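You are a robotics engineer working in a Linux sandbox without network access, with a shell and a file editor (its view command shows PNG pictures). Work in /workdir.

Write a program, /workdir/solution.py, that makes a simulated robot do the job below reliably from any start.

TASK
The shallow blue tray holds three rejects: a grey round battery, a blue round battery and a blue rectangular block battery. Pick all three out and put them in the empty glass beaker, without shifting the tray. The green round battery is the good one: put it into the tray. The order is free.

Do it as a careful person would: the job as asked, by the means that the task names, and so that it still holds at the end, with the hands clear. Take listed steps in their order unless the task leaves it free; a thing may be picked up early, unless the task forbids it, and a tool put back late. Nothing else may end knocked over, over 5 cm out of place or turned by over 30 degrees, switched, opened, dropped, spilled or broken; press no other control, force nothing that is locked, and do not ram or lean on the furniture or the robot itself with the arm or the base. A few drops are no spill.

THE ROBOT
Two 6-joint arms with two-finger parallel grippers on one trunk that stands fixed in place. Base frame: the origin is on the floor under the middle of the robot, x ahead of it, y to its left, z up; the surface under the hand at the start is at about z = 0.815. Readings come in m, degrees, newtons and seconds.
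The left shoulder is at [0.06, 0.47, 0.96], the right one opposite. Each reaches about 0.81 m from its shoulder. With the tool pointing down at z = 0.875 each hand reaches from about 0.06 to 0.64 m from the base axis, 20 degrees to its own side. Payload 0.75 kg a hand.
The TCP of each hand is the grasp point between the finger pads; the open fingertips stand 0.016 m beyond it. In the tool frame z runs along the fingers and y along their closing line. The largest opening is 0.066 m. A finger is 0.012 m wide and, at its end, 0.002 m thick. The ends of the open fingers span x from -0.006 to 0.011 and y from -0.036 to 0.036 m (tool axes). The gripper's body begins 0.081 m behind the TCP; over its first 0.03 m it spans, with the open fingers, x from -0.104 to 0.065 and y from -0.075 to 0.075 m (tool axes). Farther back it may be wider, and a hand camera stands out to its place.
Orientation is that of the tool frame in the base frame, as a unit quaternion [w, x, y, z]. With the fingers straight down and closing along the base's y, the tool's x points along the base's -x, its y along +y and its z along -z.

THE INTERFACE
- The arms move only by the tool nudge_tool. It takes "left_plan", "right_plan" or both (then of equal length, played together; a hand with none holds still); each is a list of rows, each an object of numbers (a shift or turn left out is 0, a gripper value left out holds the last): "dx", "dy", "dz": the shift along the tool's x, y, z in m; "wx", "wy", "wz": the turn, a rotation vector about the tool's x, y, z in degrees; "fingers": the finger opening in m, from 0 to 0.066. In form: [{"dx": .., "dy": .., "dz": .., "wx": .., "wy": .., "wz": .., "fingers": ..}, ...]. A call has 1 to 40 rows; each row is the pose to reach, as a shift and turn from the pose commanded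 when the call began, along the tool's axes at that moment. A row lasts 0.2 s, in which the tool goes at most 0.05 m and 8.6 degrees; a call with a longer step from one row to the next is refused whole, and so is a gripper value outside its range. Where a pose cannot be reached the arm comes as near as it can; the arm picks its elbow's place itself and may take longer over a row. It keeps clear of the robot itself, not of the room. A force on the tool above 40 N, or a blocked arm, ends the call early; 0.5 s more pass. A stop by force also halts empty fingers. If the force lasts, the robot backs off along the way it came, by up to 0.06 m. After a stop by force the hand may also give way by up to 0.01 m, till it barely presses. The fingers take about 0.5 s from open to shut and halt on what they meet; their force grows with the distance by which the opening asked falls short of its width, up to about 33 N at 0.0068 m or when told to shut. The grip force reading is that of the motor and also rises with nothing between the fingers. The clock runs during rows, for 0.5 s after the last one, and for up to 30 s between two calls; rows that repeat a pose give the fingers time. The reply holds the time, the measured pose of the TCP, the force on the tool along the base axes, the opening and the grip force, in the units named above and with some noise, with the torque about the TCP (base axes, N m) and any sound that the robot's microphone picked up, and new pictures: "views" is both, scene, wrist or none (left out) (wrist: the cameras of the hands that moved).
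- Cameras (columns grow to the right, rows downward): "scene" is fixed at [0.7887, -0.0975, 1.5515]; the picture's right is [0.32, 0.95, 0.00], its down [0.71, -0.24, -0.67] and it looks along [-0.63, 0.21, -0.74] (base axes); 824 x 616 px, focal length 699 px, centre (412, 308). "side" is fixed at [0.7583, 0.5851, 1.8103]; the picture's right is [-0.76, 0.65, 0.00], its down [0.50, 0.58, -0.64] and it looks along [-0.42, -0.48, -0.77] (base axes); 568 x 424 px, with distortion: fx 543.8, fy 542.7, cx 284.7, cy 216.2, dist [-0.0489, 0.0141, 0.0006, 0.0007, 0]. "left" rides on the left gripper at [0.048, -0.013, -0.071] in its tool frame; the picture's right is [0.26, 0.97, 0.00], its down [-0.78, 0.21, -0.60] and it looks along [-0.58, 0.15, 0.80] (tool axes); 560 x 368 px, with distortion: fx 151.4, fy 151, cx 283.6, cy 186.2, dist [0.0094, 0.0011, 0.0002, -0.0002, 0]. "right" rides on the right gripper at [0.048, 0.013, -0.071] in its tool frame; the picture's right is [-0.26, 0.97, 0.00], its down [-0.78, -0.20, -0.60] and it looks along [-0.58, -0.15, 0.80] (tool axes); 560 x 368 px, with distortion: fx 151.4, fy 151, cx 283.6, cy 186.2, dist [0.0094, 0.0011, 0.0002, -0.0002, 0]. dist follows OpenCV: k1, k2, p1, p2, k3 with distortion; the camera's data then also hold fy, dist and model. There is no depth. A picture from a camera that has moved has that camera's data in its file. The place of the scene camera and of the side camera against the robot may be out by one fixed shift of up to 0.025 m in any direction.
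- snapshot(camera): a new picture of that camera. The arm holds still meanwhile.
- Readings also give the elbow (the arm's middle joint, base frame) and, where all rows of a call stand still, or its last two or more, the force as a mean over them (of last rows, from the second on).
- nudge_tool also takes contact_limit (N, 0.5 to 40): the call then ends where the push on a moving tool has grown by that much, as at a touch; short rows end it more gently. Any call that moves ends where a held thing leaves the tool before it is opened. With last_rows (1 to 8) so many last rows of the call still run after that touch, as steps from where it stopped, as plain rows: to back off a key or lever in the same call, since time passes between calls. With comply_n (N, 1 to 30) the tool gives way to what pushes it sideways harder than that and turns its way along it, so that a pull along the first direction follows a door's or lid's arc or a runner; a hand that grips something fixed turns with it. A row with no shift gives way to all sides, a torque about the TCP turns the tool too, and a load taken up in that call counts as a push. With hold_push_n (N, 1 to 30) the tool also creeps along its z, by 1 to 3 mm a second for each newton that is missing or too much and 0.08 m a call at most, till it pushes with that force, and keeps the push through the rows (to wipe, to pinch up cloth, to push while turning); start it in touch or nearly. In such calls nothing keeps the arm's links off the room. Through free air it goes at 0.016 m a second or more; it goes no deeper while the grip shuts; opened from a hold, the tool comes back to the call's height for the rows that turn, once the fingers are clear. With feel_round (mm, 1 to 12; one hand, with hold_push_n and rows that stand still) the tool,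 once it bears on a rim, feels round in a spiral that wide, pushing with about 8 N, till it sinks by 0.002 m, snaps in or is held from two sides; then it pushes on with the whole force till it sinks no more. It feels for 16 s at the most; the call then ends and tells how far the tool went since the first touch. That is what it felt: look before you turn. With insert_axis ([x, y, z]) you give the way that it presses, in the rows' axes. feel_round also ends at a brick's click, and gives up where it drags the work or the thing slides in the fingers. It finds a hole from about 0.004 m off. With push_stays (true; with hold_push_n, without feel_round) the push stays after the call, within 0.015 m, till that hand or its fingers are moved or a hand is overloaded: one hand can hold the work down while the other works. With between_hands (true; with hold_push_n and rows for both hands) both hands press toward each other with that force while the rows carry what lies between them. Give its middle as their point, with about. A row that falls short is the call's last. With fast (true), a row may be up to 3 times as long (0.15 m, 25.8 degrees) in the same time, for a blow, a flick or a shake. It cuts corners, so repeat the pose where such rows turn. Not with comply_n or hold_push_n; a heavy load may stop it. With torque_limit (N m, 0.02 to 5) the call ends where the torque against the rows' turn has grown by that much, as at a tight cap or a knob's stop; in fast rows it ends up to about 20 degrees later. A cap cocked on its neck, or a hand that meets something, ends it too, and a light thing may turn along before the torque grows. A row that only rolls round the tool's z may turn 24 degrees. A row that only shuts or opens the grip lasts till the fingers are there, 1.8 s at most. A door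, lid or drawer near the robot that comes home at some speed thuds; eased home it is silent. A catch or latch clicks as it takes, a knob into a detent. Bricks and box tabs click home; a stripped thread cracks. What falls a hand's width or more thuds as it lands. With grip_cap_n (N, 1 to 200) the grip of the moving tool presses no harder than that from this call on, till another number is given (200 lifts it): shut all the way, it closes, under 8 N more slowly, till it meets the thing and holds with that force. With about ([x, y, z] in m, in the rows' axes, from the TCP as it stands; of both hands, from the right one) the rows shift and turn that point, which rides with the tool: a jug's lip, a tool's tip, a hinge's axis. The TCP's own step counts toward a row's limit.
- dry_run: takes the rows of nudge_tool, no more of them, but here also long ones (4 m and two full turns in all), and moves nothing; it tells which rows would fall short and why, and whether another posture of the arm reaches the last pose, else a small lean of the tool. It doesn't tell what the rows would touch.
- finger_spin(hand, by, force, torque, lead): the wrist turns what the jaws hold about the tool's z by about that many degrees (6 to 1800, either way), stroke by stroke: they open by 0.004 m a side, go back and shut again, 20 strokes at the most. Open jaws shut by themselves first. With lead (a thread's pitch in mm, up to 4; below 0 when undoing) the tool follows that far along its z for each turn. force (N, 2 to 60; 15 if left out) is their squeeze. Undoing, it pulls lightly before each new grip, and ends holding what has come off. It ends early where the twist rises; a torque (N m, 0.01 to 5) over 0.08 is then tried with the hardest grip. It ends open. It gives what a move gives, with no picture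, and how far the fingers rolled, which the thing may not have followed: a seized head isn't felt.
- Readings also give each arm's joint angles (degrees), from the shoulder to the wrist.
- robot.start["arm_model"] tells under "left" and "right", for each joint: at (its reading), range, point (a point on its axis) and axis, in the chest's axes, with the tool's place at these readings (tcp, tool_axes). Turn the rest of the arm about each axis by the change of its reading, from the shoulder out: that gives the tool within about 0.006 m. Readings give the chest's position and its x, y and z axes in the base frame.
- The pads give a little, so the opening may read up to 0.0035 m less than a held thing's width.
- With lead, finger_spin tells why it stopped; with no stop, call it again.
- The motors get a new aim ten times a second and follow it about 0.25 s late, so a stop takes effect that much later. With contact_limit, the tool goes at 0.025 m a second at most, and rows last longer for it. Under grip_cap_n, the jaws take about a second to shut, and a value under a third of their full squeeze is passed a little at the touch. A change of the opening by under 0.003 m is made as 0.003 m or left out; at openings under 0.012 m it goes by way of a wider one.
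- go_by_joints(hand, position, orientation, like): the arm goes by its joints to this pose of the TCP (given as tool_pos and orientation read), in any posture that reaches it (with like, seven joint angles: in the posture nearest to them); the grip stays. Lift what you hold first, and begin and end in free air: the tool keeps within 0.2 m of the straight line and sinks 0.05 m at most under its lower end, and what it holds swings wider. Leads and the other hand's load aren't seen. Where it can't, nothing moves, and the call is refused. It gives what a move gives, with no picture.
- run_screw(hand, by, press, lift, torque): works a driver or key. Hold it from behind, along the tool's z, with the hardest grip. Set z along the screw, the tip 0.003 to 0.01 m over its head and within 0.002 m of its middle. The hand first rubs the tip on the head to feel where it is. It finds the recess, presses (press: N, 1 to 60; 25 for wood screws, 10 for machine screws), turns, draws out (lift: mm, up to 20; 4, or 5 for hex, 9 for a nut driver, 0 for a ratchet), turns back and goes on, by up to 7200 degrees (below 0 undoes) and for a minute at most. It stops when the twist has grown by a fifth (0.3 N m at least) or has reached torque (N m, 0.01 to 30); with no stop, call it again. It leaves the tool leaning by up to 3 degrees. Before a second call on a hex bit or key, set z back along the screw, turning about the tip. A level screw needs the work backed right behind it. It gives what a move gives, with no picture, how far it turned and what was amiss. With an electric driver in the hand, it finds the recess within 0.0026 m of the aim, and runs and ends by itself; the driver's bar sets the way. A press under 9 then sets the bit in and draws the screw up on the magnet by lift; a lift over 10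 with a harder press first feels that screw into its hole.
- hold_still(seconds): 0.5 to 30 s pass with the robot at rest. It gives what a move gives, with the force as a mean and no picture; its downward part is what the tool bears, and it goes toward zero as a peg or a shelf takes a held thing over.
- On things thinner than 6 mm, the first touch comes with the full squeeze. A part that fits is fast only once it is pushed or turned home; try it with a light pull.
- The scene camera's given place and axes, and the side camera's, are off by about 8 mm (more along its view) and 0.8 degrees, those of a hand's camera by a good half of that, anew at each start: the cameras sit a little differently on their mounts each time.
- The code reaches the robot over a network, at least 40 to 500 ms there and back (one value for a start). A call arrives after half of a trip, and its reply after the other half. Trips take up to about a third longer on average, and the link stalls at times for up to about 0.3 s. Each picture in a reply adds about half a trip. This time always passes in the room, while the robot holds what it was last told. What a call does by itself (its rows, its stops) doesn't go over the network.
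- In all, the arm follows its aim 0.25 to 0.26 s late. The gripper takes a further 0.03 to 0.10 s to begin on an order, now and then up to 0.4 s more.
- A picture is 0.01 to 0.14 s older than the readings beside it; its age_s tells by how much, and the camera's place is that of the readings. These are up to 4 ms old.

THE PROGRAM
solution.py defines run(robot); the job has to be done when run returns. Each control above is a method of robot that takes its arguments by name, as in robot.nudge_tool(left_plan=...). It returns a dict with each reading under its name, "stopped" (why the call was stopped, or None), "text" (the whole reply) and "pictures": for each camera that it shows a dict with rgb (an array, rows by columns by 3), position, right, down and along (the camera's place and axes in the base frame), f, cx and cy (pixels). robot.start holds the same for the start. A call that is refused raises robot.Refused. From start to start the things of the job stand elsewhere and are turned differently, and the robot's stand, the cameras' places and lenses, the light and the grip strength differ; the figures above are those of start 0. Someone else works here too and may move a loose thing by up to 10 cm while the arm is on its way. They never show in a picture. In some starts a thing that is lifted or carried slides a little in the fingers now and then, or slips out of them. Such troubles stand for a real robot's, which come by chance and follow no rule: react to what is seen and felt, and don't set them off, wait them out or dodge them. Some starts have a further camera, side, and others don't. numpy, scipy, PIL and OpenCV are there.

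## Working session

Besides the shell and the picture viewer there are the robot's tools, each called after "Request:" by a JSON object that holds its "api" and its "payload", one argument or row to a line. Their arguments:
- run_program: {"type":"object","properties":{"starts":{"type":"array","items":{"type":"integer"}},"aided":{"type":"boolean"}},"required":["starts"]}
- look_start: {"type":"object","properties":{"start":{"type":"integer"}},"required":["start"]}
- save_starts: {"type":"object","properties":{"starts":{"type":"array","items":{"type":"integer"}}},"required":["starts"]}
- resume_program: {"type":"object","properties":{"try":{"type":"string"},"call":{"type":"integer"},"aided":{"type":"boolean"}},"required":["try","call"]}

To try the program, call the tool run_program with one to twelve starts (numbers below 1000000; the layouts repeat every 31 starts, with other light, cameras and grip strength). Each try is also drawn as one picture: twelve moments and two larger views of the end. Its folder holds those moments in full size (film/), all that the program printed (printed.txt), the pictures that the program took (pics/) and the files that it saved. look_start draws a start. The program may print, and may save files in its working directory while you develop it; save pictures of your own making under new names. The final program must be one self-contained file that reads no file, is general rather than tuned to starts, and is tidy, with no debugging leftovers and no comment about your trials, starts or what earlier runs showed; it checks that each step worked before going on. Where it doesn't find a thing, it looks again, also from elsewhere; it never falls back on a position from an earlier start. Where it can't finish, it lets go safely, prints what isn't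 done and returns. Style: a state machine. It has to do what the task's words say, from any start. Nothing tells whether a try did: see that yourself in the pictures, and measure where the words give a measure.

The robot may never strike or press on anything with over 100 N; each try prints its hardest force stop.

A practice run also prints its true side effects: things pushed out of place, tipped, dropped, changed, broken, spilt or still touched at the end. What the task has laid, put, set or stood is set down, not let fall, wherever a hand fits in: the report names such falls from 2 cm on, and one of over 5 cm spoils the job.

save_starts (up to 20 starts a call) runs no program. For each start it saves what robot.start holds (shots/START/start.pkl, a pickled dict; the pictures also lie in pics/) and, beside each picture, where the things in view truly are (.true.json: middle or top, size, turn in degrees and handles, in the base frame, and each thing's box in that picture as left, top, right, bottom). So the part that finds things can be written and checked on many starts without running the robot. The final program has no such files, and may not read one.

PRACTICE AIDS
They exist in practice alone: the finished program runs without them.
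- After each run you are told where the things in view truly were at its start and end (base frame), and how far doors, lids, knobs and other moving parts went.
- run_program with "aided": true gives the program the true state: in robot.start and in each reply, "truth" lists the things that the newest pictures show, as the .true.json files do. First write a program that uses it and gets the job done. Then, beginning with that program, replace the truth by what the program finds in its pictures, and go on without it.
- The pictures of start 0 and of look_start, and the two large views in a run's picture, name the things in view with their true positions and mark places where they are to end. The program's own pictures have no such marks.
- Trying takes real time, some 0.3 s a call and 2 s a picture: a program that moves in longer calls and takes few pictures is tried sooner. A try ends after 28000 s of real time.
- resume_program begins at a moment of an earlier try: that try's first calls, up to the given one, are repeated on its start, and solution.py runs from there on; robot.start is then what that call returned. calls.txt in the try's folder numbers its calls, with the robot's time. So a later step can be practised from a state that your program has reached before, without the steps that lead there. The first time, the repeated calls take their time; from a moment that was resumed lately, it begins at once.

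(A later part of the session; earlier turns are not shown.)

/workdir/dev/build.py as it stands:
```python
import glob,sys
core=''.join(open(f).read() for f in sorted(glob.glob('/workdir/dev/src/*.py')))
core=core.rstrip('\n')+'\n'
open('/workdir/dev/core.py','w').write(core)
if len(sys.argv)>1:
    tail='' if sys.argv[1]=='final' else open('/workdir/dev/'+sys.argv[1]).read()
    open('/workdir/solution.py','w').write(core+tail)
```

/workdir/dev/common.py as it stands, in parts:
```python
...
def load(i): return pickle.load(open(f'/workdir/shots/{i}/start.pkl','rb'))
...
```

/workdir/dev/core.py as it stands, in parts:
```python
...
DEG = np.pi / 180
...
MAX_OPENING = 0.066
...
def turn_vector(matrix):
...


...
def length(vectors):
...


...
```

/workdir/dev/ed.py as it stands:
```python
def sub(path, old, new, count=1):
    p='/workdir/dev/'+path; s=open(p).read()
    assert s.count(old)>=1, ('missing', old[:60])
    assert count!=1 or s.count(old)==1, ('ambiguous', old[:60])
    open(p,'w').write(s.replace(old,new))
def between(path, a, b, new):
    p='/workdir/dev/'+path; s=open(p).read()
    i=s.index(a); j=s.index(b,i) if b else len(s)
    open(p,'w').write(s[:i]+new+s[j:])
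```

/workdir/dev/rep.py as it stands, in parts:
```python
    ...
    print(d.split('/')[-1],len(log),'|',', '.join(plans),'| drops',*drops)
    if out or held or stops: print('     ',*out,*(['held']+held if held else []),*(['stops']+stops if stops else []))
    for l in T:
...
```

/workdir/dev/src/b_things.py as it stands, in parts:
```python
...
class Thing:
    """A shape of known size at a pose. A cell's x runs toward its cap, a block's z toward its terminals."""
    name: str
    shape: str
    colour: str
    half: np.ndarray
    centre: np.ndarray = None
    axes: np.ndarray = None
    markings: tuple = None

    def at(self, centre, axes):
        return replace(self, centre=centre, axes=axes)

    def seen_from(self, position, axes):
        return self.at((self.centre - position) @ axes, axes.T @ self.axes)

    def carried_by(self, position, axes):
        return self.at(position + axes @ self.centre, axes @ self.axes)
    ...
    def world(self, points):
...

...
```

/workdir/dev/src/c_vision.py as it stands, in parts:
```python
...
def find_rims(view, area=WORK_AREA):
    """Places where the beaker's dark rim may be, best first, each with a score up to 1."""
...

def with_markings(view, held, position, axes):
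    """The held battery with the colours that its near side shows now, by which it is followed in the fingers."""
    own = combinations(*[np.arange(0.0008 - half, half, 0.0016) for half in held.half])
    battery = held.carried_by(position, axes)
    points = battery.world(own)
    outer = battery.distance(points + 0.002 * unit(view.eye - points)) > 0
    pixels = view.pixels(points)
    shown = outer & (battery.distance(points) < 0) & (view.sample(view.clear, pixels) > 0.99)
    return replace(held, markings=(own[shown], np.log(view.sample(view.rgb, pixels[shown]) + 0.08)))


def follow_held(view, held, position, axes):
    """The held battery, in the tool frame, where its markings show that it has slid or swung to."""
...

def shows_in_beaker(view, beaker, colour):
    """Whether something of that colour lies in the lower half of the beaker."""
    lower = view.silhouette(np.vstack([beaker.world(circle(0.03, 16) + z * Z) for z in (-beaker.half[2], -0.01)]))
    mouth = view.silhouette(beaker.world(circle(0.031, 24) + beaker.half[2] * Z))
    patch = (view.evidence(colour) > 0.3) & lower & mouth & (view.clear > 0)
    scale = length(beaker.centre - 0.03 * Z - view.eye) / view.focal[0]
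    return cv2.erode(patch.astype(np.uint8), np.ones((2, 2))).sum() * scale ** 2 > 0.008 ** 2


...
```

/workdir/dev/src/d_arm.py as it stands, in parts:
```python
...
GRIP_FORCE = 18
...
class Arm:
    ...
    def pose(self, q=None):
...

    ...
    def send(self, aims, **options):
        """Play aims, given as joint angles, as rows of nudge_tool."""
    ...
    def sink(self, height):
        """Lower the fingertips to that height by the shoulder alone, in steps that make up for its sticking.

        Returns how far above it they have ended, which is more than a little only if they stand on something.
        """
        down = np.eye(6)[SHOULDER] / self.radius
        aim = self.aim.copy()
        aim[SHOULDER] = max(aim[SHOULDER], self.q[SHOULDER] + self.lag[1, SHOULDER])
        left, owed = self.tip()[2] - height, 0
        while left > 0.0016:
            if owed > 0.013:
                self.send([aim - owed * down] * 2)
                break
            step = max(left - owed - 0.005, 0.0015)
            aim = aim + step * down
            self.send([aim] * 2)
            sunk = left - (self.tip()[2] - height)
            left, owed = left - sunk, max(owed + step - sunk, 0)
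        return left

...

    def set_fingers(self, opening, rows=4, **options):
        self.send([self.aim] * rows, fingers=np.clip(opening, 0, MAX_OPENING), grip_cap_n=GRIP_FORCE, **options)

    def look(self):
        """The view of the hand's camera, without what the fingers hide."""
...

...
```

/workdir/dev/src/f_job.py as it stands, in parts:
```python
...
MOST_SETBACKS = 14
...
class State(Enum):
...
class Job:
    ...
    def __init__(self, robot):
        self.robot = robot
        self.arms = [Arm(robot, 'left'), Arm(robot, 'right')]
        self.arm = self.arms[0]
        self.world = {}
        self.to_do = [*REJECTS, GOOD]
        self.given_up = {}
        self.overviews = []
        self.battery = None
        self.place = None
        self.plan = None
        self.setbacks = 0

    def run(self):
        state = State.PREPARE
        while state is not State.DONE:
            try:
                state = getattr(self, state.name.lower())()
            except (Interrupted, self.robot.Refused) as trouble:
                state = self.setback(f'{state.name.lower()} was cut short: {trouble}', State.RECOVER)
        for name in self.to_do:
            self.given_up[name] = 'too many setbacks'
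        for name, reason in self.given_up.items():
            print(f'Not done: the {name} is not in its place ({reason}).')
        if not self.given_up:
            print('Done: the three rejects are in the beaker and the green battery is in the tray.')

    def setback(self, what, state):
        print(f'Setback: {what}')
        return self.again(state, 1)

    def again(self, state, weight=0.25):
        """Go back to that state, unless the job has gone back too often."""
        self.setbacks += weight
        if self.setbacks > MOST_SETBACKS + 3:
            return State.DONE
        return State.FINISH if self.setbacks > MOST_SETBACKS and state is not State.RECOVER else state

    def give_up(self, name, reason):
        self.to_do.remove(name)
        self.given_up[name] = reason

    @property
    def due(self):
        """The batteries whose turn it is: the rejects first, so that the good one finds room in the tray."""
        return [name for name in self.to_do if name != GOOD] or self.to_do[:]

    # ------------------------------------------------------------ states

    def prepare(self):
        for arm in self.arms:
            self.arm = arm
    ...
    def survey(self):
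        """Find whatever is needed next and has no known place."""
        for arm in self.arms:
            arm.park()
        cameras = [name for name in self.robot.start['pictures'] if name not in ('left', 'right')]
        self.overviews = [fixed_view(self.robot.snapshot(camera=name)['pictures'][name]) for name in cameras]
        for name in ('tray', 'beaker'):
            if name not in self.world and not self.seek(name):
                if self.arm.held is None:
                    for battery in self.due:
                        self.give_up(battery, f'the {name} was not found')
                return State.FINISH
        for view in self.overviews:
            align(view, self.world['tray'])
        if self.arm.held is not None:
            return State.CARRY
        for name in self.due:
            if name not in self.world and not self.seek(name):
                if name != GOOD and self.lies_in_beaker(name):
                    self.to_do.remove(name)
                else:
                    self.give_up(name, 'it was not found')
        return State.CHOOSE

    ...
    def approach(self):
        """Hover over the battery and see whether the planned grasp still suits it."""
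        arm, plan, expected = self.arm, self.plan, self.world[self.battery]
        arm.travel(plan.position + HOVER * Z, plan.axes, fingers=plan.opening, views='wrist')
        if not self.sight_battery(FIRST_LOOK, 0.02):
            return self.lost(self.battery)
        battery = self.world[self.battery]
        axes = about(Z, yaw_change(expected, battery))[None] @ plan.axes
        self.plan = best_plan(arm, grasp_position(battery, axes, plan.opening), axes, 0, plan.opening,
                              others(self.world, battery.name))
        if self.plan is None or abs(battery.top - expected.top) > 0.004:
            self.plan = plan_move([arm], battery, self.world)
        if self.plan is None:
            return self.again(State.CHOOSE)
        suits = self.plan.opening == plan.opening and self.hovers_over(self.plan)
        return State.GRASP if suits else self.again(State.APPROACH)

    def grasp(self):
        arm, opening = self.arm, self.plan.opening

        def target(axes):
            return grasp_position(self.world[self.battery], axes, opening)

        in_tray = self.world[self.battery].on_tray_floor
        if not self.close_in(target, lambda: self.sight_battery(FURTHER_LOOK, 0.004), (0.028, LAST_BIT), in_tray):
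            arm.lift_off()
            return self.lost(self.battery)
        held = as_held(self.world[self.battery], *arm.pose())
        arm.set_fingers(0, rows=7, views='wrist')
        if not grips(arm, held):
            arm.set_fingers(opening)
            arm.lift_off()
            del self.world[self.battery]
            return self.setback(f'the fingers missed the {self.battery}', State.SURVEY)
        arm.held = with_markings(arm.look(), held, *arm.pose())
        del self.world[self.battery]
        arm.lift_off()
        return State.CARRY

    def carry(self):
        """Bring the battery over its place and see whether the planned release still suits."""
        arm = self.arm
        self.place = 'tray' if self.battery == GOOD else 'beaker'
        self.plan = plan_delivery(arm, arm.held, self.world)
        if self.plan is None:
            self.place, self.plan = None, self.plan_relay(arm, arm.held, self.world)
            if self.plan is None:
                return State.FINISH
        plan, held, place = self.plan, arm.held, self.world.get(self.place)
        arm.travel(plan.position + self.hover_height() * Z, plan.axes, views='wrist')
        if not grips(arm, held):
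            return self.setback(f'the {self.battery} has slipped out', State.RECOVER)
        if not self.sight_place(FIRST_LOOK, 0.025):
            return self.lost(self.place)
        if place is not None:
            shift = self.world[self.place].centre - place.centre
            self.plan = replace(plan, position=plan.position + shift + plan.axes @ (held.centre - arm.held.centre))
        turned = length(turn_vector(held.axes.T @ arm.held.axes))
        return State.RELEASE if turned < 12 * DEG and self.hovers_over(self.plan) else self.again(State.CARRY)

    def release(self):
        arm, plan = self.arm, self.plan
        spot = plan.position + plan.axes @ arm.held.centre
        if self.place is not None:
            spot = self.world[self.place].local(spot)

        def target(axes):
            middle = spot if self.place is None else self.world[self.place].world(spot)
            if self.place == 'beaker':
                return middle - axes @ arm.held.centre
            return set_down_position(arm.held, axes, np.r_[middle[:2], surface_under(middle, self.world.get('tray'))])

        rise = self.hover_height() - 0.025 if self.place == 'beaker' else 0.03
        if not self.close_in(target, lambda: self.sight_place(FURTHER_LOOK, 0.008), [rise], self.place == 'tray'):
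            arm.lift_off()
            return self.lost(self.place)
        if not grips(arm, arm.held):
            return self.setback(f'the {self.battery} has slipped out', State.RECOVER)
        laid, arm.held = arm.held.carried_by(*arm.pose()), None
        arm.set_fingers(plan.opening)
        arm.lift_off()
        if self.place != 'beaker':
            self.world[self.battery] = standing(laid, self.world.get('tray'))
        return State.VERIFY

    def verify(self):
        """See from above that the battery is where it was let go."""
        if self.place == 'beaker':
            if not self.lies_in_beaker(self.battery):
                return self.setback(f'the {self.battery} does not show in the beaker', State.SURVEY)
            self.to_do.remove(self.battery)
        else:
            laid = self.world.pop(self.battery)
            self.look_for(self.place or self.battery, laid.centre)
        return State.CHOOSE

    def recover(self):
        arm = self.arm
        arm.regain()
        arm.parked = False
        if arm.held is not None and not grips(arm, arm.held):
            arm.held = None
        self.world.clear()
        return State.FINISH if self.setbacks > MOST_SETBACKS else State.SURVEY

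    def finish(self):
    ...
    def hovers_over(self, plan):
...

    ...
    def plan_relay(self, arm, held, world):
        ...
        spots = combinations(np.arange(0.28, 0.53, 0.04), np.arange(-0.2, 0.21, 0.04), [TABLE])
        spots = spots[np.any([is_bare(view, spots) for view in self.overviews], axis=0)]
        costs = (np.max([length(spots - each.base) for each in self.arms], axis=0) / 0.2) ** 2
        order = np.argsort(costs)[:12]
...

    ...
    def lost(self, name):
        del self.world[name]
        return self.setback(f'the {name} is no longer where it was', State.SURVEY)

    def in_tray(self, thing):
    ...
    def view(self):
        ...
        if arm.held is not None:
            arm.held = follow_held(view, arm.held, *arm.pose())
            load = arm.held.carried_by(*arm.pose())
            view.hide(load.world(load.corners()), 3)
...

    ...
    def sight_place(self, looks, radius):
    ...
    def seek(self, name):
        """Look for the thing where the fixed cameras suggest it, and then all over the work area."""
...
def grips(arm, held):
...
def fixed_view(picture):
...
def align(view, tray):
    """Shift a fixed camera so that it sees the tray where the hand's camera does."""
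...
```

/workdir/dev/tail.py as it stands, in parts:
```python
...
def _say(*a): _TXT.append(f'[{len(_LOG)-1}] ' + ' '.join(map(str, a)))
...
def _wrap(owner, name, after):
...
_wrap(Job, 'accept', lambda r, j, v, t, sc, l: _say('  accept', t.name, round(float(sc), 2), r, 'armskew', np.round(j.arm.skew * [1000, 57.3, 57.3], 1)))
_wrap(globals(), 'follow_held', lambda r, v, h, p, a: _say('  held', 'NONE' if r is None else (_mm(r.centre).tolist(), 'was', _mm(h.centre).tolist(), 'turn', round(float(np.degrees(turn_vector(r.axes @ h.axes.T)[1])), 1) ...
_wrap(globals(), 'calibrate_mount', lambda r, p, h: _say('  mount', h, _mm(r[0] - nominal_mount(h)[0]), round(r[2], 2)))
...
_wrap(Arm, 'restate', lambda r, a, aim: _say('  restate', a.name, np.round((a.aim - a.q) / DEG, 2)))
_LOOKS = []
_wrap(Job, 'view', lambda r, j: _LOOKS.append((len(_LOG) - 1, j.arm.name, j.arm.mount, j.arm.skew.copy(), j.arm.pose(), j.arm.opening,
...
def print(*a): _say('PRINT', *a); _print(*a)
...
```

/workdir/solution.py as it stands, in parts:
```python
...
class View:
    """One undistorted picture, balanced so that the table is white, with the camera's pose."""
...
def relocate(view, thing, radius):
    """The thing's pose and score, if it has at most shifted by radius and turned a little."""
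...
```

```bash
cd /workdir/dev; cp -r src src_016; python - <<'E'
from ed import *
between('src/c_vision.py','def with_markings','def shows_in_beaker','')
sub('src/b_things.py',"    markings: tuple = None\n","")
sub('src/f_job.py',"""        arm.set_fingers(0, rows=7, views='wrist')
""","""        arm.set_fingers(0, rows=7)
""")
sub('src/f_job.py',"arm.held = with_markings(arm.look(), held, *arm.pose())","arm.held = held")
sub('src/f_job.py',"            arm.held = follow_held(view, arm.held, *arm.pose())\n","")
sub('src/f_job.py',"""        plan, held, place = self.plan, arm.held, self.world.get(self.place)
""","""        plan, place = self.plan, self.world.get(self.place)
""")
sub('src/f_job.py',"""        if not grips(arm, held):
            return self.setback(f'the {self.battery} has slipped out', State.RECOVER)
        if not self.sight_place(FIRST""","""        if not grips(arm, arm.held):
            return self.setback(f'the {self.battery} has slipped out', State.RECOVER)
        if not self.sight_place(FIRST""")
sub('src/f_job.py',"""            shift = self.world[self.place].centre - place.centre
            self.plan = replace(plan, position=plan.position + shift + plan.axes @ (held.centre - arm.held.centre))
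        turned = length(turn_vector(held.axes.T @ arm.held.axes))
        return State.RELEASE if turned < 12 * DEG and self.hovers_over(self.plan) else self.again(State.CARRY)
""","""            self.plan = replace(plan, position=plan.position + self.world[self.place].centre - place.centre)
        return State.RELEASE if self.hovers_over(self.plan) else self.again(State.CARRY)
""")
sub('src/d_arm.py',"if owed > 0.013:","if owed > 1.2 * DEG * self.radius:")
sub('src/d_arm.py',"""    def set_fingers(self, opening, rows=4, **options):
        self.send([self.aim] * rows, fingers=np.clip(opening, 0, MAX_OPENING), grip_cap_n=GRIP_FORCE, **options)
""","""    def set_fingers(self, opening, rows=4):
        self.send([self.aim] * rows, fingers=np.clip(opening, 0, MAX_OPENING), grip_cap_n=GRIP_FORCE)
""")
s=open('tail.py').read().split('\n'); open('tail.py','w').write('\n'.join(l for l in s if "'follow_held'" not in l))
E
grep -n "white\b" src/*.py | head; python - <<'E'
import sys,glob,re; sys.path.insert(0,'/workdir/dev')
from lib import *
# how well does the fixed camera see the beaker? (start pictures)
for s in range(0,40,3):
    st=pickle.load(open(f'/workdir/shots/{s}/start.pkl','rb'))
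    out=[]
    for n in ('scene','side'):
        if n in st['pictures']:
            v=C.fixed_view(st['pictures'][n]); r=C.find_rims(v); out.append(f'{n} '+' '.join('%.2f'%x[1] for x in r[:2]))
    print(s,*out)
E
```

```text
src/c_vision.py:4:    """One undistorted picture, balanced so that the table is white, with the camera's pose."""
src/c_vision.py:19:        white = np.median(table[table.min(1) >= np.percentile(table.min(1), 50)], axis=0)
src/c_vision.py:20:        self.rgb = cv2.GaussianBlur(rgb / np.maximum(white, 1), (0, 0), 0.7)
src/c_vision.py:257:    """The cell with the same sleeve, turned so that its cap is at the end that shows more white."""
src/c_vision.py:258:    white = view.evidence('white') * view.clear
src/c_vision.py:261:    return max((cell, other), key=lambda thing: view.sample(white, view.pixels(thing.world(spots))).mean())
0 scene 0.86 0.23 side 0.86 0.20
3 scene 0.32 0.25 side 0.71 0.16
6 scene 0.68 0.28 side 0.53 0.19
9 scene 0.65 0.18 side 0.53 0.23
12 scene 0.36 0.19 side 0.64 0.19
15 scene 0.40 0.29 side 0.80 0.35
18 scene 0.89 0.23 side 0.76 0.16
21 scene 0.57 0.20 side 0.87 0.23
24 scene 0.85 0.23 side 0.14 0.13
27 scene 0.48 0.18 side 0.67 0.24
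30 scene 0.64 0.22 side 0.50 0.17
33 scene 0.93 0.22 side 0.40 0.14
36 scene 0.68 0.19 side 0.85 0.22
39 scene 0.90 0.17 side 0.71 0.24
```

```bash
cd /workdir/dev; python - <<'E'
from ed import *
f='src/f_job.py'
sub(f,"        self.overviews = []\n","        self.overviews = {}\n")
between(f,"        for name in self.to_do:\n            self.given_up[name] = 'too many","    @property\n    def due",'''        for name, reason in self.given_up.items():
            print(f'Not done: the {name} is not in its place ({reason}).')
        if not self.given_up:
            print('Done: the three rejects are in the beaker and the green battery is in the tray.')

    def setback(self, what, state=State.SURVEY):
        """Something is not as thought, so nothing that was seen before is trusted any more."""
        print(f'Setback: {what}')
        self.world.clear()
        return self.again(state, 1)

    def again(self, state, weight=0.25):
        """Go back to that state, unless the job has gone back too often."""
        self.setbacks += weight
        if self.setbacks <= MOST_SETBACKS:
            return state
        self.give_up(self.to_do, 'too many setbacks')
        if self.setbacks > MOST_SETBACKS + 3:
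            return State.DONE
        return state if state is State.RECOVER else State.FINISH

    def give_up(self, names, reason):
        self.given_up.update(dict.fromkeys(names, reason))
        self.to_do = [name for name in self.to_do if name not in self.given_up]

''')
between(f,"        cameras = [name for name in self.robot.start","        if self.arm.held is not None:\n            return State.CARRY",'''        self.overviews = {name: fixed_view(self.robot.snapshot(camera=name)['pictures'][name])
                          for name in self.robot.start['pictures'] if name not in ('left', 'right')}
        for name in ('tray', 'beaker'):
            if name not in self.world and not self.seek(name):
                self.give_up(self.to_do, f'the {name} was not found')
                return State.FINISH
        for view in self.overviews.values():
            align(view, self.world['tray'])
''')
sub(f,"self.give_up(name, 'it was not found')","self.give_up([name], 'it was not found')")
sub(f,"""        for name in self.due:
            self.give_up(name, 'no hand can get at it')
""","""        self.give_up(self.due, 'no hand can get at it')
""")
sub(f,"""            return self.lost(self.battery)
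        battery = self.world[self.battery]
""","""            return self.lost(self.battery)
        if self.beaker_has_moved():
            return self.lost('beaker')
        battery = self.world[self.battery]
""")
sub(f,"""            del self.world[self.battery]
            return self.setback(f'the fingers missed the {self.battery}', State.SURVEY)""","""            return self.setback(f'the fingers missed the {self.battery}')""")
sub(f,"""            if self.plan is None:
                return State.FINISH
""","""            if self.plan is None:
                self.give_up(self.to_do, f'no place was found for the {self.battery}')
                return State.FINISH
""")
sub(f,"does not show in the beaker', State.SURVEY)","does not show in the beaker')")
sub(f,"""        self.world.clear()
        return State.FINISH if self.setbacks > MOST_SETBACKS else State.SURVEY
""","""        return State.SURVEY if self.to_do else State.FINISH
""")
sub(f,"for view in self.overviews], axis=0)","for view in self.overviews.values()], axis=0)")
sub(f,"""        del self.world[name]
        return self.setback(f'the {name} is no longer where it was', State.SURVEY)
""","""        return self.setback(f'the {name} is no longer where it was')

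    def beaker_has_moved(self):
        \"\"\"Whether a fixed camera clearly shows the beaker away from its noted place.\"\"\"
        beaker = self.world['beaker']
        for name, old in self.overviews.items():
            view = View(self.robot.snapshot(camera=name)['pictures'][name], old.eye, old.axes, old.pivot)
            seen, score = relocate(view, beaker, 0.11)
            if score > 0.45 and length(seen.centre - beaker.centre) > 0.035:
                return True
        return False
""")
sub(f,"""        for view in self.overviews:
            clear =""","""        for view in self.overviews.values():
            clear =""")
sub('tail.py',"_LOOKS = []","""_wrap(globals(), 'relocate', lambda r, v, t, rad: rad == 0.11 and _say('  BEAK', round(r[1], 2), round(float(length(r[0].centre - t.centre)) * 1000)))
_LOOKS = []""")
between('rep.py',"    held=[","    stops=[","    held=[l.split('BEAK ')[1].replace(' ','/') for l in T if 'BEAK' in l and float(l.split()[2])>0.35 and int(l.split()[3])>20]\n")
sub('rep.py',"['held']","['beak']")
E
grep -n "overviews" src/f_job.py; python build.py tail.py; python -c "import ast;ast.parse(open('/workdir/solution.py').read())"
```

```text
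39:        self.overviews = {}
102:        self.overviews = {name: fixed_view(self.robot.snapshot(camera=name)['pictures'][name])
108:        for view in self.overviews.values():
305:        spots = spots[np.any([is_bare(view, spots) for view in self.overviews.values()], axis=0)]
318:        for name, old in self.overviews.items():
422:        for view in self.overviews.values():
```

Request:
{"api": "run_program", "payload": {
  "starts": [18,19,20,21,22,24,27,29],
  "aided": true
}}

```text
start 18: the program ran to its end; ended at 368 s after 178 calls; force stops 0; side effects: none; picture: runs/017_start18/film.png
truly, at the start (base frame, m): block battery middle [0.499, 0.087, 0.843], turned 0.0 degrees; lab beaker middle [0.354, 0.002, 0.862], turned 67.0 degrees; rechargeable battery middle [0.49, 0.016, 0.826], turned 0.0 degrees; rechargeable battery middle [0.49, 0.048, 0.826], turned 0.0 degrees; rechargeable battery middle [0.323, -0.161, 0.822], turned -164.0 degrees; battery tray top [0.49, 0.05, 0.818], turned -90.0 degrees; battery tray middle [0.49, 0.05, 0.824], turned -90.0 degrees; cross screwdriver middle [0.55, -0.18, 0.83], turned -84.0 degrees; tester spring contact middle [0.571, 0.157, 0.841], slid to -0.0 (shut 0.0, open 0.004); battery tester middle [0.62, 0.15, 0.829], turned -98.0 degrees
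truly, at the end (base frame, m): block battery middle [0.352, 0.001, 0.843], turned -39.0 degrees; lab beaker middle [0.345, 0.013, 0.862], turned 73.0 degrees; rechargeable battery middle [0.337, 0.018, 0.835], turned -130.0 degrees; rechargeable battery middle [0.488, 0.023, 0.826], turned -138.0 degrees; battery tray top [0.498, 0.05, 0.818], turned -85.0 degrees; spray bottle trigger middle [0.64, -0.473, 1.04], turned to -0.0 degrees (shut 0.0, open 20.0); kitchen scale tare button middle [0.564, 0.465, 0.834], slid to -0.0 (shut 0.0, open 0.002); spray bottle middle [0.627, -0.439, 0.95], turned 110.0 degrees; plywood offcut middle [0.57, 0.41, 0.818], turned -40.0 degrees; music kit middle [0.359, -0.734, 0.827], turned -90.0 degrees
truly, parts that move: tester spring contact slides from 0 (shut) to 4 (open) mm: -0 at the start, -0 to -0 on the way, -0 at the end; kitchen scale tare button slides from 0 (shut) to 2 (open) mm: -0 at the start, -0 to -0 on the way, -0 at the end; spray bottle trigger turns from 0 (shut) to 20 (open) degrees: -0 at the start, -0 to -0 on the way, -0 at the end; test key slides from 0 (shut) to 2 (open) mm: -0 at the start, -0 to -0 on the way, -0 at the end; charger switch turns from -12 (shut) to 12 (open) degrees: -12 at the start, -12 to -12 on the way, -12 at the end; right spring contact slides from 0 (shut) to 4 (open) mm: -0 at the start, -0 to -0 on the way, -0 at the end
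Setback: carry was cut short: stopped in row 5 (left hand): the held thing left the tool; the commanded pose is now the measured one
Setback: carry was cut short: stopped in row 10 (left hand): the held thing left the tool; the commanded pose is now the measured one
Setback: the beaker is no longer where it was
Done: the three rejects are in the beaker and the green battery is in the tray.

start 19: the program ran to its end; ended at 368 s after 141 calls; force stops 0; side effects: none; picture: runs/017_start19/film.png
truly, at the start (base frame, m): block battery middle [0.499, 0.087, 0.843], turned 0.0 degrees; lab beaker middle [0.295, -0.055, 0.862], turned 146.0 degrees; rechargeable battery middle [0.49, 0.016, 0.826], turned 0.0 degrees; rechargeable battery middle [0.49, 0.048, 0.826], turned 0.0 degrees; rechargeable battery middle [0.393, -0.04, 0.822], turned -162.0 degrees; battery tray top [0.49, 0.05, 0.818], turned -90.0 degrees; battery tray middle [0.49, 0.05, 0.824], turned -90.0 degrees; tester spring contact middle [0.571, 0.157, 0.841], slid to -0.0 (shut 0.0, open 0.004); cross screwdriver middle [0.55, -0.18, 0.83], turned -84.0 degrees; battery tester middle [0.62, 0.15, 0.829], turned -98.0 degrees; test key middle [0.642, 0.147, 0.844], slid to -0.0 (shut 0.0, open 0.002); right spring contact middle [0.661, 0.282, 0.841], slid to -0.0 (shut 0.0, open 0.004); plywood offcut middle [0.57, 0.41, 0.818], turned -40.0 degrees
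truly, at the end (base frame, m): block battery middle [0.289, -0.059, 0.843], turned -39.0 degrees; lab beaker middle [0.296, -0.055, 0.862], turned 146.0 degrees; rechargeable battery middle [0.299, -0.043, 0.84], turned -26.0 degrees; rechargeable battery middle [0.489, 0.038, 0.826], turned -62.0 degrees; battery tray top [0.49, 0.049, 0.818], turned -90.0 degrees; spray bottle trigger middle [0.64, -0.473, 1.04], turned to -0.0 degrees (shut 0.0, open 20.0); kitchen scale tare button middle [0.564, 0.465, 0.834], slid to -0.0 (shut 0.0, open 0.002); spray bottle middle [0.627, -0.439, 0.95], turned 110.0 degrees; plywood offcut middle [0.57, 0.41, 0.818], turned -40.0 degrees; music kit middle [0.359, -0.734, 0.827], turned -90.0 degrees
truly, parts that move: tester spring contact slides from 0 (shut) to 4 (open) mm: -0 at the start, -0 to -0 on the way, -0 at the end; test key slides from 0 (shut) to 2 (open) mm: -0 at the start, -0 to -0 on the way, -0 at the end; right spring contact slides from 0 (shut) to 4 (open) mm: -0 at the start, -0 to -0 on the way, -0 at the end; kitchen scale tare button slides from 0 (shut) to 2 (open) mm: -0 at the start, -0 to -0 on the way, -0 at the end; spray bottle trigger turns from 0 (shut) to 20 (open) degrees: -0 at the start, -0 to -0 on the way, -0 at the end; left spring contact slides from 0 (shut) to 4 (open) mm: -0 at the start, -0 to -0 on the way, -0 at the end; charger switch turns from -12 (shut) to 12 (open) degrees: -12 at the start, -12 to -12 on the way, -12 at the end
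Done: the three rejects are in the beaker and the green battery is in the tray.

start 20: the program ran to its end; ended at 275 s after 140 calls; force stops 0; side effects: none; picture: runs/017_start20/film.png
truly, at the start (base frame, m): block battery middle [0.499, 0.087, 0.843], turned 0.0 degrees; lab beaker middle [0.348, 0.103, 0.862], turned 130.0 degrees; rechargeable battery middle [0.49, 0.016, 0.826], turned 0.0 degrees; rechargeable battery middle [0.49, 0.048, 0.826], turned 0.0 degrees; rechargeable battery middle [0.28, -0.08, 0.822], turned 100.0 degrees; battery tray top [0.49, 0.05, 0.818], turned -90.0 degrees; battery tray middle [0.49, 0.05, 0.824], turned -90.0 degrees; tester spring contact middle [0.571, 0.157, 0.841], slid to -0.0 (shut 0.0, open 0.004); cross screwdriver middle [0.55, -0.18, 0.83], turned -84.0 degrees; battery tester middle [0.62, 0.15, 0.829], turned -98.0 degrees; test key middle [0.642, 0.147, 0.844], slid to -0.0 (shut 0.0, open 0.002)
truly, at the end (base frame, m): block battery middle [0.346, 0.091, 0.843], turned -12.0 degrees; lab beaker middle [0.347, 0.107, 0.862], turned 131.0 degrees; rechargeable battery middle [0.323, 0.112, 0.844], turned -112.0 degrees; rechargeable battery middle [0.474, 0.058, 0.826], turned 121.0 degrees; battery tray top [0.49, 0.05, 0.818], turned -90.0 degrees; spray bottle trigger middle [0.64, -0.473, 1.04], turned to -0.0 degrees (shut 0.0, open 20.0); kitchen scale tare button middle [0.564, 0.465, 0.834], slid to -0.0 (shut 0.0, open 0.002); spray bottle middle [0.627, -0.439, 0.95], turned 110.0 degrees; plywood offcut middle [0.57, 0.41, 0.818], turned -40.0 degrees; music kit middle [0.359, -0.734, 0.827], turned -90.0 degrees
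truly, parts that move: tester spring contact slides from 0 (shut) to 4 (open) mm: -0 at the start, -0 to -0 on the way, -0 at the end; test key slides from 0 (shut) to 2 (open) mm: -0 at the start, -0 to -0 on the way, -0 at the end; kitchen scale tare button slides from 0 (shut) to 2 (open) mm: -0 at the start, -0 to -0 on the way, -0 at the end; spray bottle trigger turns from 0 (shut) to 20 (open) degrees: -0 at the start, -0 to -0 on the way, -0 at the end; right spring contact slides from 0 (shut) to 4 (open) mm: -0 at the start, -0 to -0 on the way, -0 at the end; left spring contact slides from 0 (shut) to 4 (open) mm: -0 at the start, -0 to -0 on the way, -0 at the end; charger switch turns from -12 (shut) to 12 (open) degrees: -12 at the start, -12 to -12 on the way, -12 at the end
Done: the three rejects are in the beaker and the green battery is in the tray.

start 21: the program ran to its end; ended at 262 s after 124 calls; force stops 0; side effects: none; picture: runs/017_start21/film.png
truly, at the start (base frame, m): block battery middle [0.499, -0.013, 0.843], turned 0.0 degrees; lab beaker middle [0.284, -0.079, 0.862], turned -104.0 degrees; rechargeable battery middle [0.49, -0.084, 0.826], turned 0.0 degrees; rechargeable battery middle [0.49, -0.052, 0.826], turned 0.0 degrees; rechargeable battery middle [0.42, -0.08, 0.822], turned 101.0 degrees; battery tray top [0.49, -0.05, 0.818], turned -90.0 degrees; cross screwdriver middle [0.55, -0.28, 0.83], turned -84.0 degrees; battery tray middle [0.49, -0.05, 0.824], turned -90.0 degrees; failed print middle [0.66, -0.18, 0.823], turned -90.0 degrees; printed gear middle [0.67, -0.25, 0.826], turned -90.0 degrees; battery tester middle [0.62, 0.05, 0.829], turned -98.0 degrees; test key middle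 [0.642, 0.047, 0.844], slid to -0.0 (shut 0.0, open 0.002)
truly, at the end (base frame, m): block battery middle [0.276, -0.093, 0.843], turned 88.0 degrees; lab beaker middle [0.288, -0.082, 0.862], turned -104.0 degrees; rechargeable battery middle [0.298, -0.104, 0.844], turned 135.0 degrees; rechargeable battery middle [0.484, -0.053, 0.826], turned 59.0 degrees; battery tray top [0.49, -0.05, 0.818], turned -90.0 degrees; kitchen scale tare button middle [0.564, 0.365, 0.834], slid to -0.0 (shut 0.0, open 0.002); spray bottle trigger middle [0.64, -0.573, 1.04], turned to -0.0 degrees (shut 0.0, open 20.0); plywood offcut middle [0.57, 0.31, 0.818], turned -40.0 degrees; cross screwdriver middle [0.55, -0.28, 0.83], turned -84.0 degrees; spray bottle middle [0.627, -0.539, 0.95], turned 110.0 degrees
truly, parts that move: test key slides from 0 (shut) to 2 (open) mm: -0 at the start, -0 to -0 on the way, -0 at the end; kitchen scale tare button slides from 0 (shut) to 2 (open) mm: -0 at the start, -0 to -0 on the way, -0 at the end; spray bottle trigger turns from 0 (shut) to 20 (open) degrees: -0 at the start, -0 to -0 on the way, -0 at the end; tester spring contact slides from 0 (shut) to 4 (open) mm: -0 at the start, -0 to -0 on the way, -0 at the end; right spring contact slides from 0 (shut) to 4 (open) mm: -0 at the start, -0 to -0 on the way, -0 at the end; left spring contact slides from 0 (shut) to 4 (open) mm: -0 at the start, -0 to -0 on the way, -0 at the end; charger switch turns from -12 (shut) to 12 (open) degrees: -12 at the start, -12 to -12 on the way, -12 at the end
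Done: the three rejects are in the beaker and the green battery is in the tray.

start 22: the program ran to its end; ended at 317 s after 144 calls; force stops 0; side effects: none; picture: runs/017_start22/film.png
truly, at the start (base frame, m): block battery middle [0.499, 0.037, 0.843], turned 0.0 degrees; lab beaker middle [0.319, 0.066, 0.862], turned 3.0 degrees; rechargeable battery middle [0.49, -0.034, 0.826], turned 0.0 degrees; rechargeable battery middle [0.49, -0.002, 0.826], turned 0.0 degrees; rechargeable battery middle [0.319, -0.09, 0.822], turned 113.0 degrees; battery tray top [0.49, 0.0, 0.818], turned -90.0 degrees; battery tray middle [0.49, 0.0, 0.824], turned -90.0 degrees; cross screwdriver middle [0.55, -0.23, 0.83], turned -84.0 degrees; tester spring contact middle [0.571, 0.107, 0.841], slid to -0.0 (shut 0.0, open 0.004)
truly, at the end (base frame, m): lab beaker middle [0.317, 0.071, 0.862], turned 4.0 degrees; rechargeable battery middle [0.478, 0.008, 0.826], turned 132.0 degrees; battery tray top [0.49, -0.001, 0.818], turned -90.0 degrees; spray bottle trigger middle [0.64, -0.523, 1.04], turned to -0.0 degrees (shut 0.0, open 20.0); kitchen scale tare button middle [0.564, 0.415, 0.834], slid to -0.0 (shut 0.0, open 0.002); spray bottle middle [0.627, -0.489, 0.95], turned 110.0 degrees; plywood offcut middle [0.57, 0.36, 0.818], turned -40.0 degrees; cross screwdriver middle [0.55, -0.23, 0.83], turned -84.0 degrees
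truly, parts that move: tester spring contact slides from 0 (shut) to 4 (open) mm: -0 at the start, -0 to -0 on the way, -0 at the end; kitchen scale tare button slides from 0 (shut) to 2 (open) mm: -0 at the start, -0 to -0 on the way, -0 at the end; spray bottle trigger turns from 0 (shut) to 20 (open) degrees: -0 at the start, -0 to -0 on the way, -0 at the end; test key slides from 0 (shut) to 2 (open) mm: -0 at the start, -0 to -0 on the way, -0 at the end; right spring contact slides from 0 (shut) to 4 (open) mm: -0 at the start, -0 to -0 on the way, -0 at the end; left spring contact slides from 0 (shut) to 4 (open) mm: -0 at the start, -0 to -0 on the way, -0 at the end; charger switch turns from -12 (shut) to 12 (open) degrees: -12 at the start, -12 to -12 on the way, -12 at the end
Done: the three rejects are in the beaker and the green battery is in the tray.

start 24: the program ran to its end; ended at 693 s after 235 calls; force stops 0; side effects: none; picture: runs/017_start24/film.png
truly, at the start (base frame, m): block battery middle [0.549, 0.037, 0.843], turned 0.0 degrees; lab beaker middle [0.338, 0.063, 0.862], turned 178.0 degrees; rechargeable battery middle [0.54, -0.034, 0.826], turned 0.0 degrees; rechargeable battery middle [0.54, -0.002, 0.826], turned 0.0 degrees; rechargeable battery middle [0.41, -0.272, 0.822], turned -73.0 degrees; battery tray top [0.54, 0.0, 0.818], turned -90.0 degrees; index card middle [0.42, 0.97, 0.816], turned -90.0 degrees; battery tray middle [0.54, 0.0, 0.824], turned -90.0 degrees; bead cup middle [0.66, 0.77, 0.858], turned -90.0 degrees; cross screwdriver middle [0.6, -0.23, 0.83], turned -84.0 degrees
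truly, at the end (base frame, m): block battery middle [0.341, 0.071, 0.828], turned -97.0 degrees; lab beaker middle [0.34, 0.065, 0.862], turned 178.0 degrees; rechargeable battery middle [0.54, -0.033, 0.826], turned 0.0 degrees; rechargeable battery middle [0.338, 0.067, 0.843], turned -5.0 degrees; rechargeable battery middle [0.41, -0.272, 0.822], turned -73.0 degrees; battery tray top [0.54, 0.0, 0.818], turned -90.0 degrees; kitchen scale tare button middle [0.614, 0.415, 0.834], slid to -0.0 (shut 0.0, open 0.002); spray bottle trigger middle [0.69, -0.523, 1.04], turned to -0.0 degrees (shut 0.0, open 20.0); plywood offcut middle [0.62, 0.36, 0.818], turned -40.0 degrees; spray bottle middle [0.677, -0.489, 0.95], turned 110.0 degrees
truly, parts that move: kitchen scale tare button slides from 0 (shut) to 2 (open) mm: -0 at the start, -0 to -0 on the way, -0 at the end; spray bottle trigger turns from 0 (shut) to 20 (open) degrees: -0 at the start, -0 to -0 on the way, -0 at the end; test key slides from 0 (shut) to 2 (open) mm: -0 at the start, -0 to -0 on the way, -0 at the end; tester spring contact slides from 0 (shut) to 4 (open) mm: -0 at the start, -0 to -0 on the way, -0 at the end; charger switch turns from -12 (shut) to 12 (open) degrees: -12 at the start, -12 to -12 on the way, -12 at the end; right spring contact slides from 0 (shut) to 4 (open) mm: -0 at the start, -0 to -0 on the way, -0 at the end
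Setback: the beaker is no longer where it was
Setback: the beaker is no longer where it was
Setback: the beaker is no longer where it was
Setback: the beaker is no longer where it was
Setback: the beaker is no longer where it was
Setback: the beaker is no longer where it was
Setback: the beaker is no longer where it was
Setback: the beaker is no longer where it was
Setback: the beaker is no longer where it was
Setback: the beaker is no longer where it was
Setback: the beaker is no longer where it was
Setback: the beaker is no longer where it was
Setback: the beaker is no longer where it was
Setback: the beaker is no longer where it was
Setback: the beaker is no longer where it was
Not done: the grey battery is not in its place (too many setbacks).
Not done: the green battery is not in its place (too many setbacks).

start 27: the program ran to its end; ended at 260 s after 146 calls; force stops 0; side effects: none; picture: runs/017_start27/film.png
truly, at the start (base frame, m): block battery middle [0.549, 0.087, 0.843], turned 0.0 degrees; lab beaker middle [0.344, 0.074, 0.862], turned 133.0 degrees; rechargeable battery middle [0.54, 0.016, 0.826], turned 0.0 degrees; rechargeable battery middle [0.54, 0.048, 0.826], turned 0.0 degrees; rechargeable battery middle [0.51, -0.055, 0.822], turned 34.0 degrees; battery tray top [0.54, 0.05, 0.818], turned -90.0 degrees; battery tray middle [0.54, 0.05, 0.824], turned -90.0 degrees; tester spring contact middle [0.621, 0.157, 0.841], slid to -0.0 (shut 0.0, open 0.004); cross screwdriver middle [0.6, -0.18, 0.83], turned -84.0 degrees
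truly, at the end (base frame, m): block battery middle [0.336, 0.068, 0.828], turned 9.0 degrees; lab beaker middle [0.344, 0.07, 0.862], turned 133.0 degrees; rechargeable battery middle [0.341, 0.082, 0.844], turned 11.0 degrees; rechargeable battery middle [0.356, 0.07, 0.837], turned 84.0 degrees; rechargeable battery middle [0.537, 0.028, 0.826], turned 47.0 degrees; battery tray top [0.54, 0.05, 0.818], turned -90.0 degrees; spray bottle trigger middle [0.69, -0.473, 1.04], turned to -0.0 degrees (shut 0.0, open 20.0); music kit middle [0.409, -0.734, 0.827], turned -90.0 degrees; kitchen scale tare button middle [0.614, 0.465, 0.834], slid to -0.0 (shut 0.0, open 0.002); spray bottle middle [0.677, -0.439, 0.95], turned 110.0 degrees; plywood offcut middle [0.62, 0.41, 0.818], turned -40.0 degrees
truly, parts that move: tester spring contact slides from 0 (shut) to 4 (open) mm: -0 at the start, -0 to -0 on the way, -0 at the end; kitchen scale tare button slides from 0 (shut) to 2 (open) mm: -0 at the start, -0 to -0 on the way, -0 at the end; spray bottle trigger turns from 0 (shut) to 20 (open) degrees: -0 at the start, -0 to -0 on the way, -0 at the end; test key slides from 0 (shut) to 2 (open) mm: -0 at the start, -0 to -0 on the way, -0 at the end; right spring contact slides from 0 (shut) to 4 (open) mm: -0 at the start, -0 to -0 on the way, -0 at the end; left spring contact slides from 0 (shut) to 4 (open) mm: -0 at the start, -0 to -0 on the way, -0 at the end; charger switch turns from -12 (shut) to 12 (open) degrees: -12 at the start, -12 to -12 on the way, -12 at the end
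Done: the three rejects are in the beaker and the green battery is in the tray.

start 29: the program ran to its end; ended at 275 s after 142 calls; force stops 2, the hardest at 40 N; side effects: none; picture: runs/017_start29/film.png
truly, at the start (base frame, m): block battery middle [0.499, 0.087, 0.843], turned 0.0 degrees; lab beaker middle [0.282, 0.152, 0.862], turned 75.0 degrees; rechargeable battery middle [0.49, 0.016, 0.826], turned 0.0 degrees; rechargeable battery middle [0.49, 0.048, 0.826], turned 0.0 degrees; rechargeable battery middle [0.421, -0.053, 0.822], turned 33.0 degrees; battery tray top [0.49, 0.05, 0.818], turned -90.0 degrees; battery tray middle [0.49, 0.05, 0.824], turned -90.0 degrees; cross screwdriver middle [0.55, -0.18, 0.83], turned -84.0 degrees; battery tester middle [0.62, 0.15, 0.829], turned -98.0 degrees; test key middle [0.642, 0.147, 0.844], slid to -0.0 (shut 0.0, open 0.002); plywood offcut middle [0.57, 0.41, 0.818], turned -40.0 degrees
truly, at the end (base frame, m): lab beaker middle [0.28, 0.154, 0.862], turned 76.0 degrees; rechargeable battery middle [0.487, 0.001, 0.826], turned 6.0 degrees; rechargeable battery middle [0.268, 0.151, 0.858], turned -47.0 degrees; rechargeable battery middle [0.477, 0.034, 0.826], turned 44.0 degrees; battery tray top [0.49, 0.05, 0.818], turned -90.0 degrees; spray bottle trigger middle [0.64, -0.473, 1.04], turned to -0.0 degrees (shut 0.0, open 20.0); kitchen scale tare button middle [0.564, 0.465, 0.834], slid to -0.0 (shut 0.0, open 0.002); spray bottle middle [0.627, -0.439, 0.95], turned 110.0 degrees; plywood offcut middle [0.57, 0.41, 0.818], turned -40.0 degrees; music kit middle [0.359, -0.734, 0.827], turned -90.0 degrees
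truly, parts that move: test key slides from 0 (shut) to 2 (open) mm: -0 at the start, -0 to -0 on the way, -0 at the end; kitchen scale tare button slides from 0 (shut) to 2 (open) mm: -0 at the start, -0 to -0 on the way, -0 at the end; spray bottle trigger turns from 0 (shut) to 20 (open) degrees: -0 at the start, -0 to -0 on the way, -0 at the end; charger switch turns from -12 (shut) to 12 (open) degrees: -12 at the start, -12 to -12 on the way, -12 at the end; right spring contact slides from 0 (shut) to 4 (open) mm: -0 at the start, -0 to -0 on the way, -0 at the end; left spring contact slides from 0 (shut) to 4 (open) mm: -0 at the start, -0 to -0 on the way, -0 at the end
Setback: carry was cut short: stopped in row 2 (left hand): the force on the tool passed its limit at 40 N (the readings are from after the stop); the commanded pose is now the measured one
Setback: survey was cut short: stopped in row 3 (left hand): the force on the tool passed its limit at 40 N (the readings are from after the stop); the commanded pose is now the measured one
Setback: carry was cut short: stopped in row 6 (left hand): the held thing left the tool; the commanded pose is now the measured one
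Not done: the grey battery is not in its place (no hand can get at it).
```

```bash
cd /workdir/dev; python rep.py 017 | cut -c1-330 | uniq | grep -v "beaker is no longer"; cat seg.py
```

```text
017_start18 179 | l:block 2.2/12/0, l:block 2.3/12/0, l:blue 3.1/13/-5, l:grey 4.6/16/-10, r:grey 2.2/12/0, r:green 2.8/30/0 | drops 0.9/10 1.3/0 1.5/10 0.3/29
      tray@103[8. 0. 0.] beaker@54[-3.  9.  1.] beaker@103[-3.  0.  0.] beaker@136[-2.  2.  0.] stops 160:5.4 restate@25 restate@104 low@53:-1.5
       [23] Setback: carry was cut short: stopped in row 5 (left hand): the held thing left the tool; the commanded pose is now the measured one
       [103] Setback: carry was cut short: stopped in row 10 (left hand): the held thing left the tool; the commanded pose is now the measured one
017_start19 142 | l:block 2.0/12/0, l:blue 2.4/12/0, l:grey 2.9/24/0, l:green 3.1/12/10 | drops 0.9/10 1.3/10 1.3/10 0.2/6
      tray@86[ 0. -1.  0.] stops low@26:-1.9
017_start20 141 | l:block 1.9/12/0, l:blue 2.5/18/0, l:grey 2.7/24/0, l:green 0.9/12/0 | drops 0.4/10 1.3/0 1.2/0 0.1/10
      beaker@37[-1.  3.  0.] stops restate@88 low@36:-1.8 low@61:-1.5 low@76:-1.3
017_start21 125 | r:block 2.7/30/0, r:blue 2.4/18/0, r:grey 2.0/6/0, r:green 2.3/12/0 | drops 0.7/10 1.3/0 1.2/0 0.1/10
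      beaker@38[ 3. -3.  0.] stops restate@29 low@37:-1.7
017_start22 145 | l:block 2.2/24/0, l:blue 3.1/24/-5, r:grey 3.9/18/0, l:green 1.4/24/0 | drops 0.4/10 1.1/0 2.4/10 0.0/25
      tray@75[ 0. -1.  0.] beaker@34[-2.  5.  0.] stops restate@102 restate@141 low@60:-1.4 low@127:-2.1
017_start24 236 | l:block 4.7/30/5, l:block 4.4/42/0, l:blue 4.4/36/-5, r:grey 4.8/30/5, r:grey 4.5/30/5, r:grey 4.5/30/5, r:grey 4.5/30/5, r:grey 4.7/30/5, r:grey 4.6/30/5, r:grey 4.5/30/5, r:grey 4.5/30/5, r:grey 4.6/30/5, r:grey 4.5/30/5, r:grey 4.5/30/5, r:grey 4.5/30/5, r:grey 4.6/30/5, r:grey 4.5/30/5 | drops 0.9/10 0.9/0
      beaker@49[3. 2. 0.] beak 0.85/41 0.84/42 0.84/42 0.85/42 0.82/42 0.84/42 0.84/41 0.83/41 0.84/41 0.82/41 0.82/41 0.82/41 0.84/40 0.87/41 0.8/40 stops restate@18 restate@40 restate@107 restate@130 restate@142 restate@165 restate@188 restate@200 restate@223
       [235] Not done: the grey battery is not in its place (too many setbacks).
       [235] Not done: the green battery is not in its place (too many setbacks).
017_start27 147 | l:block 2.2/24/0, l:blue 3.0/24/0, l:grey 3.5/30/-5, r:green 3.7/36/0 | drops 0.6/10 1.1/0 1.0/0 0.3/37
      beaker@33[-1. -3.  0.] stops 123:4.1 restate@25 restate@143 low@47:-2.0 low@95:-2.2
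017_start29 143 | l:block 1.9/12/0, l:blue 2.2/12/0, l:grey 2.8/19/-5, r:green 1.9/24/0 | drops 0.7/0 1.2/0 0.6/22
      beaker@47[-2.  2.  0.] stops 113:2.2 restate@30 restate@32 restate@87
       [29] Setback: carry was cut short: stopped in row 2 (left hand): the force on the tool passed its limit at 40 N (the readings are from after the
       [31] Setback: survey was cut short: stopped in row 3 (left hand): the force on the tool passed its limit at 40 N (the readings are from after th
       [85] Setback: carry was cut short: stopped in row 6 (left hand): the held thing left the tool; the commanded pose is now the measured one
       [142] Not done: the grey battery is not in its place (no hand can get at it).
# python seg.py RUN a b : trace lines and per-call joint data
from lib import *
run,a,b=sys.argv[1],int(sys.argv[2]),int(sys.argv[3]); log=runlog(run)
T=open(glob.glob(f'/workdir/runs/{run}*/trace.txt')[0]).read().split('\n')
hand=sys.argv[4] if len(sys.argv)>4 else None
for i in range(a,b+1):
    n,r,k=log[i]
    if hand and hand+'_tool_pos' in r: print(f'  <{i}> t{r["t"]:.1f}',np.array(r[hand+'_tool_pos'])*1000,'F',r[hand+'_wrist_force'],'w',r[hand+'_grip_width'],'q',np.array(r[hand+'_joint angles'])[[0,1,3,4,5,6]])
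    for l in T:
        if l.startswith(f'[{i}]'): print(l[:190])
```

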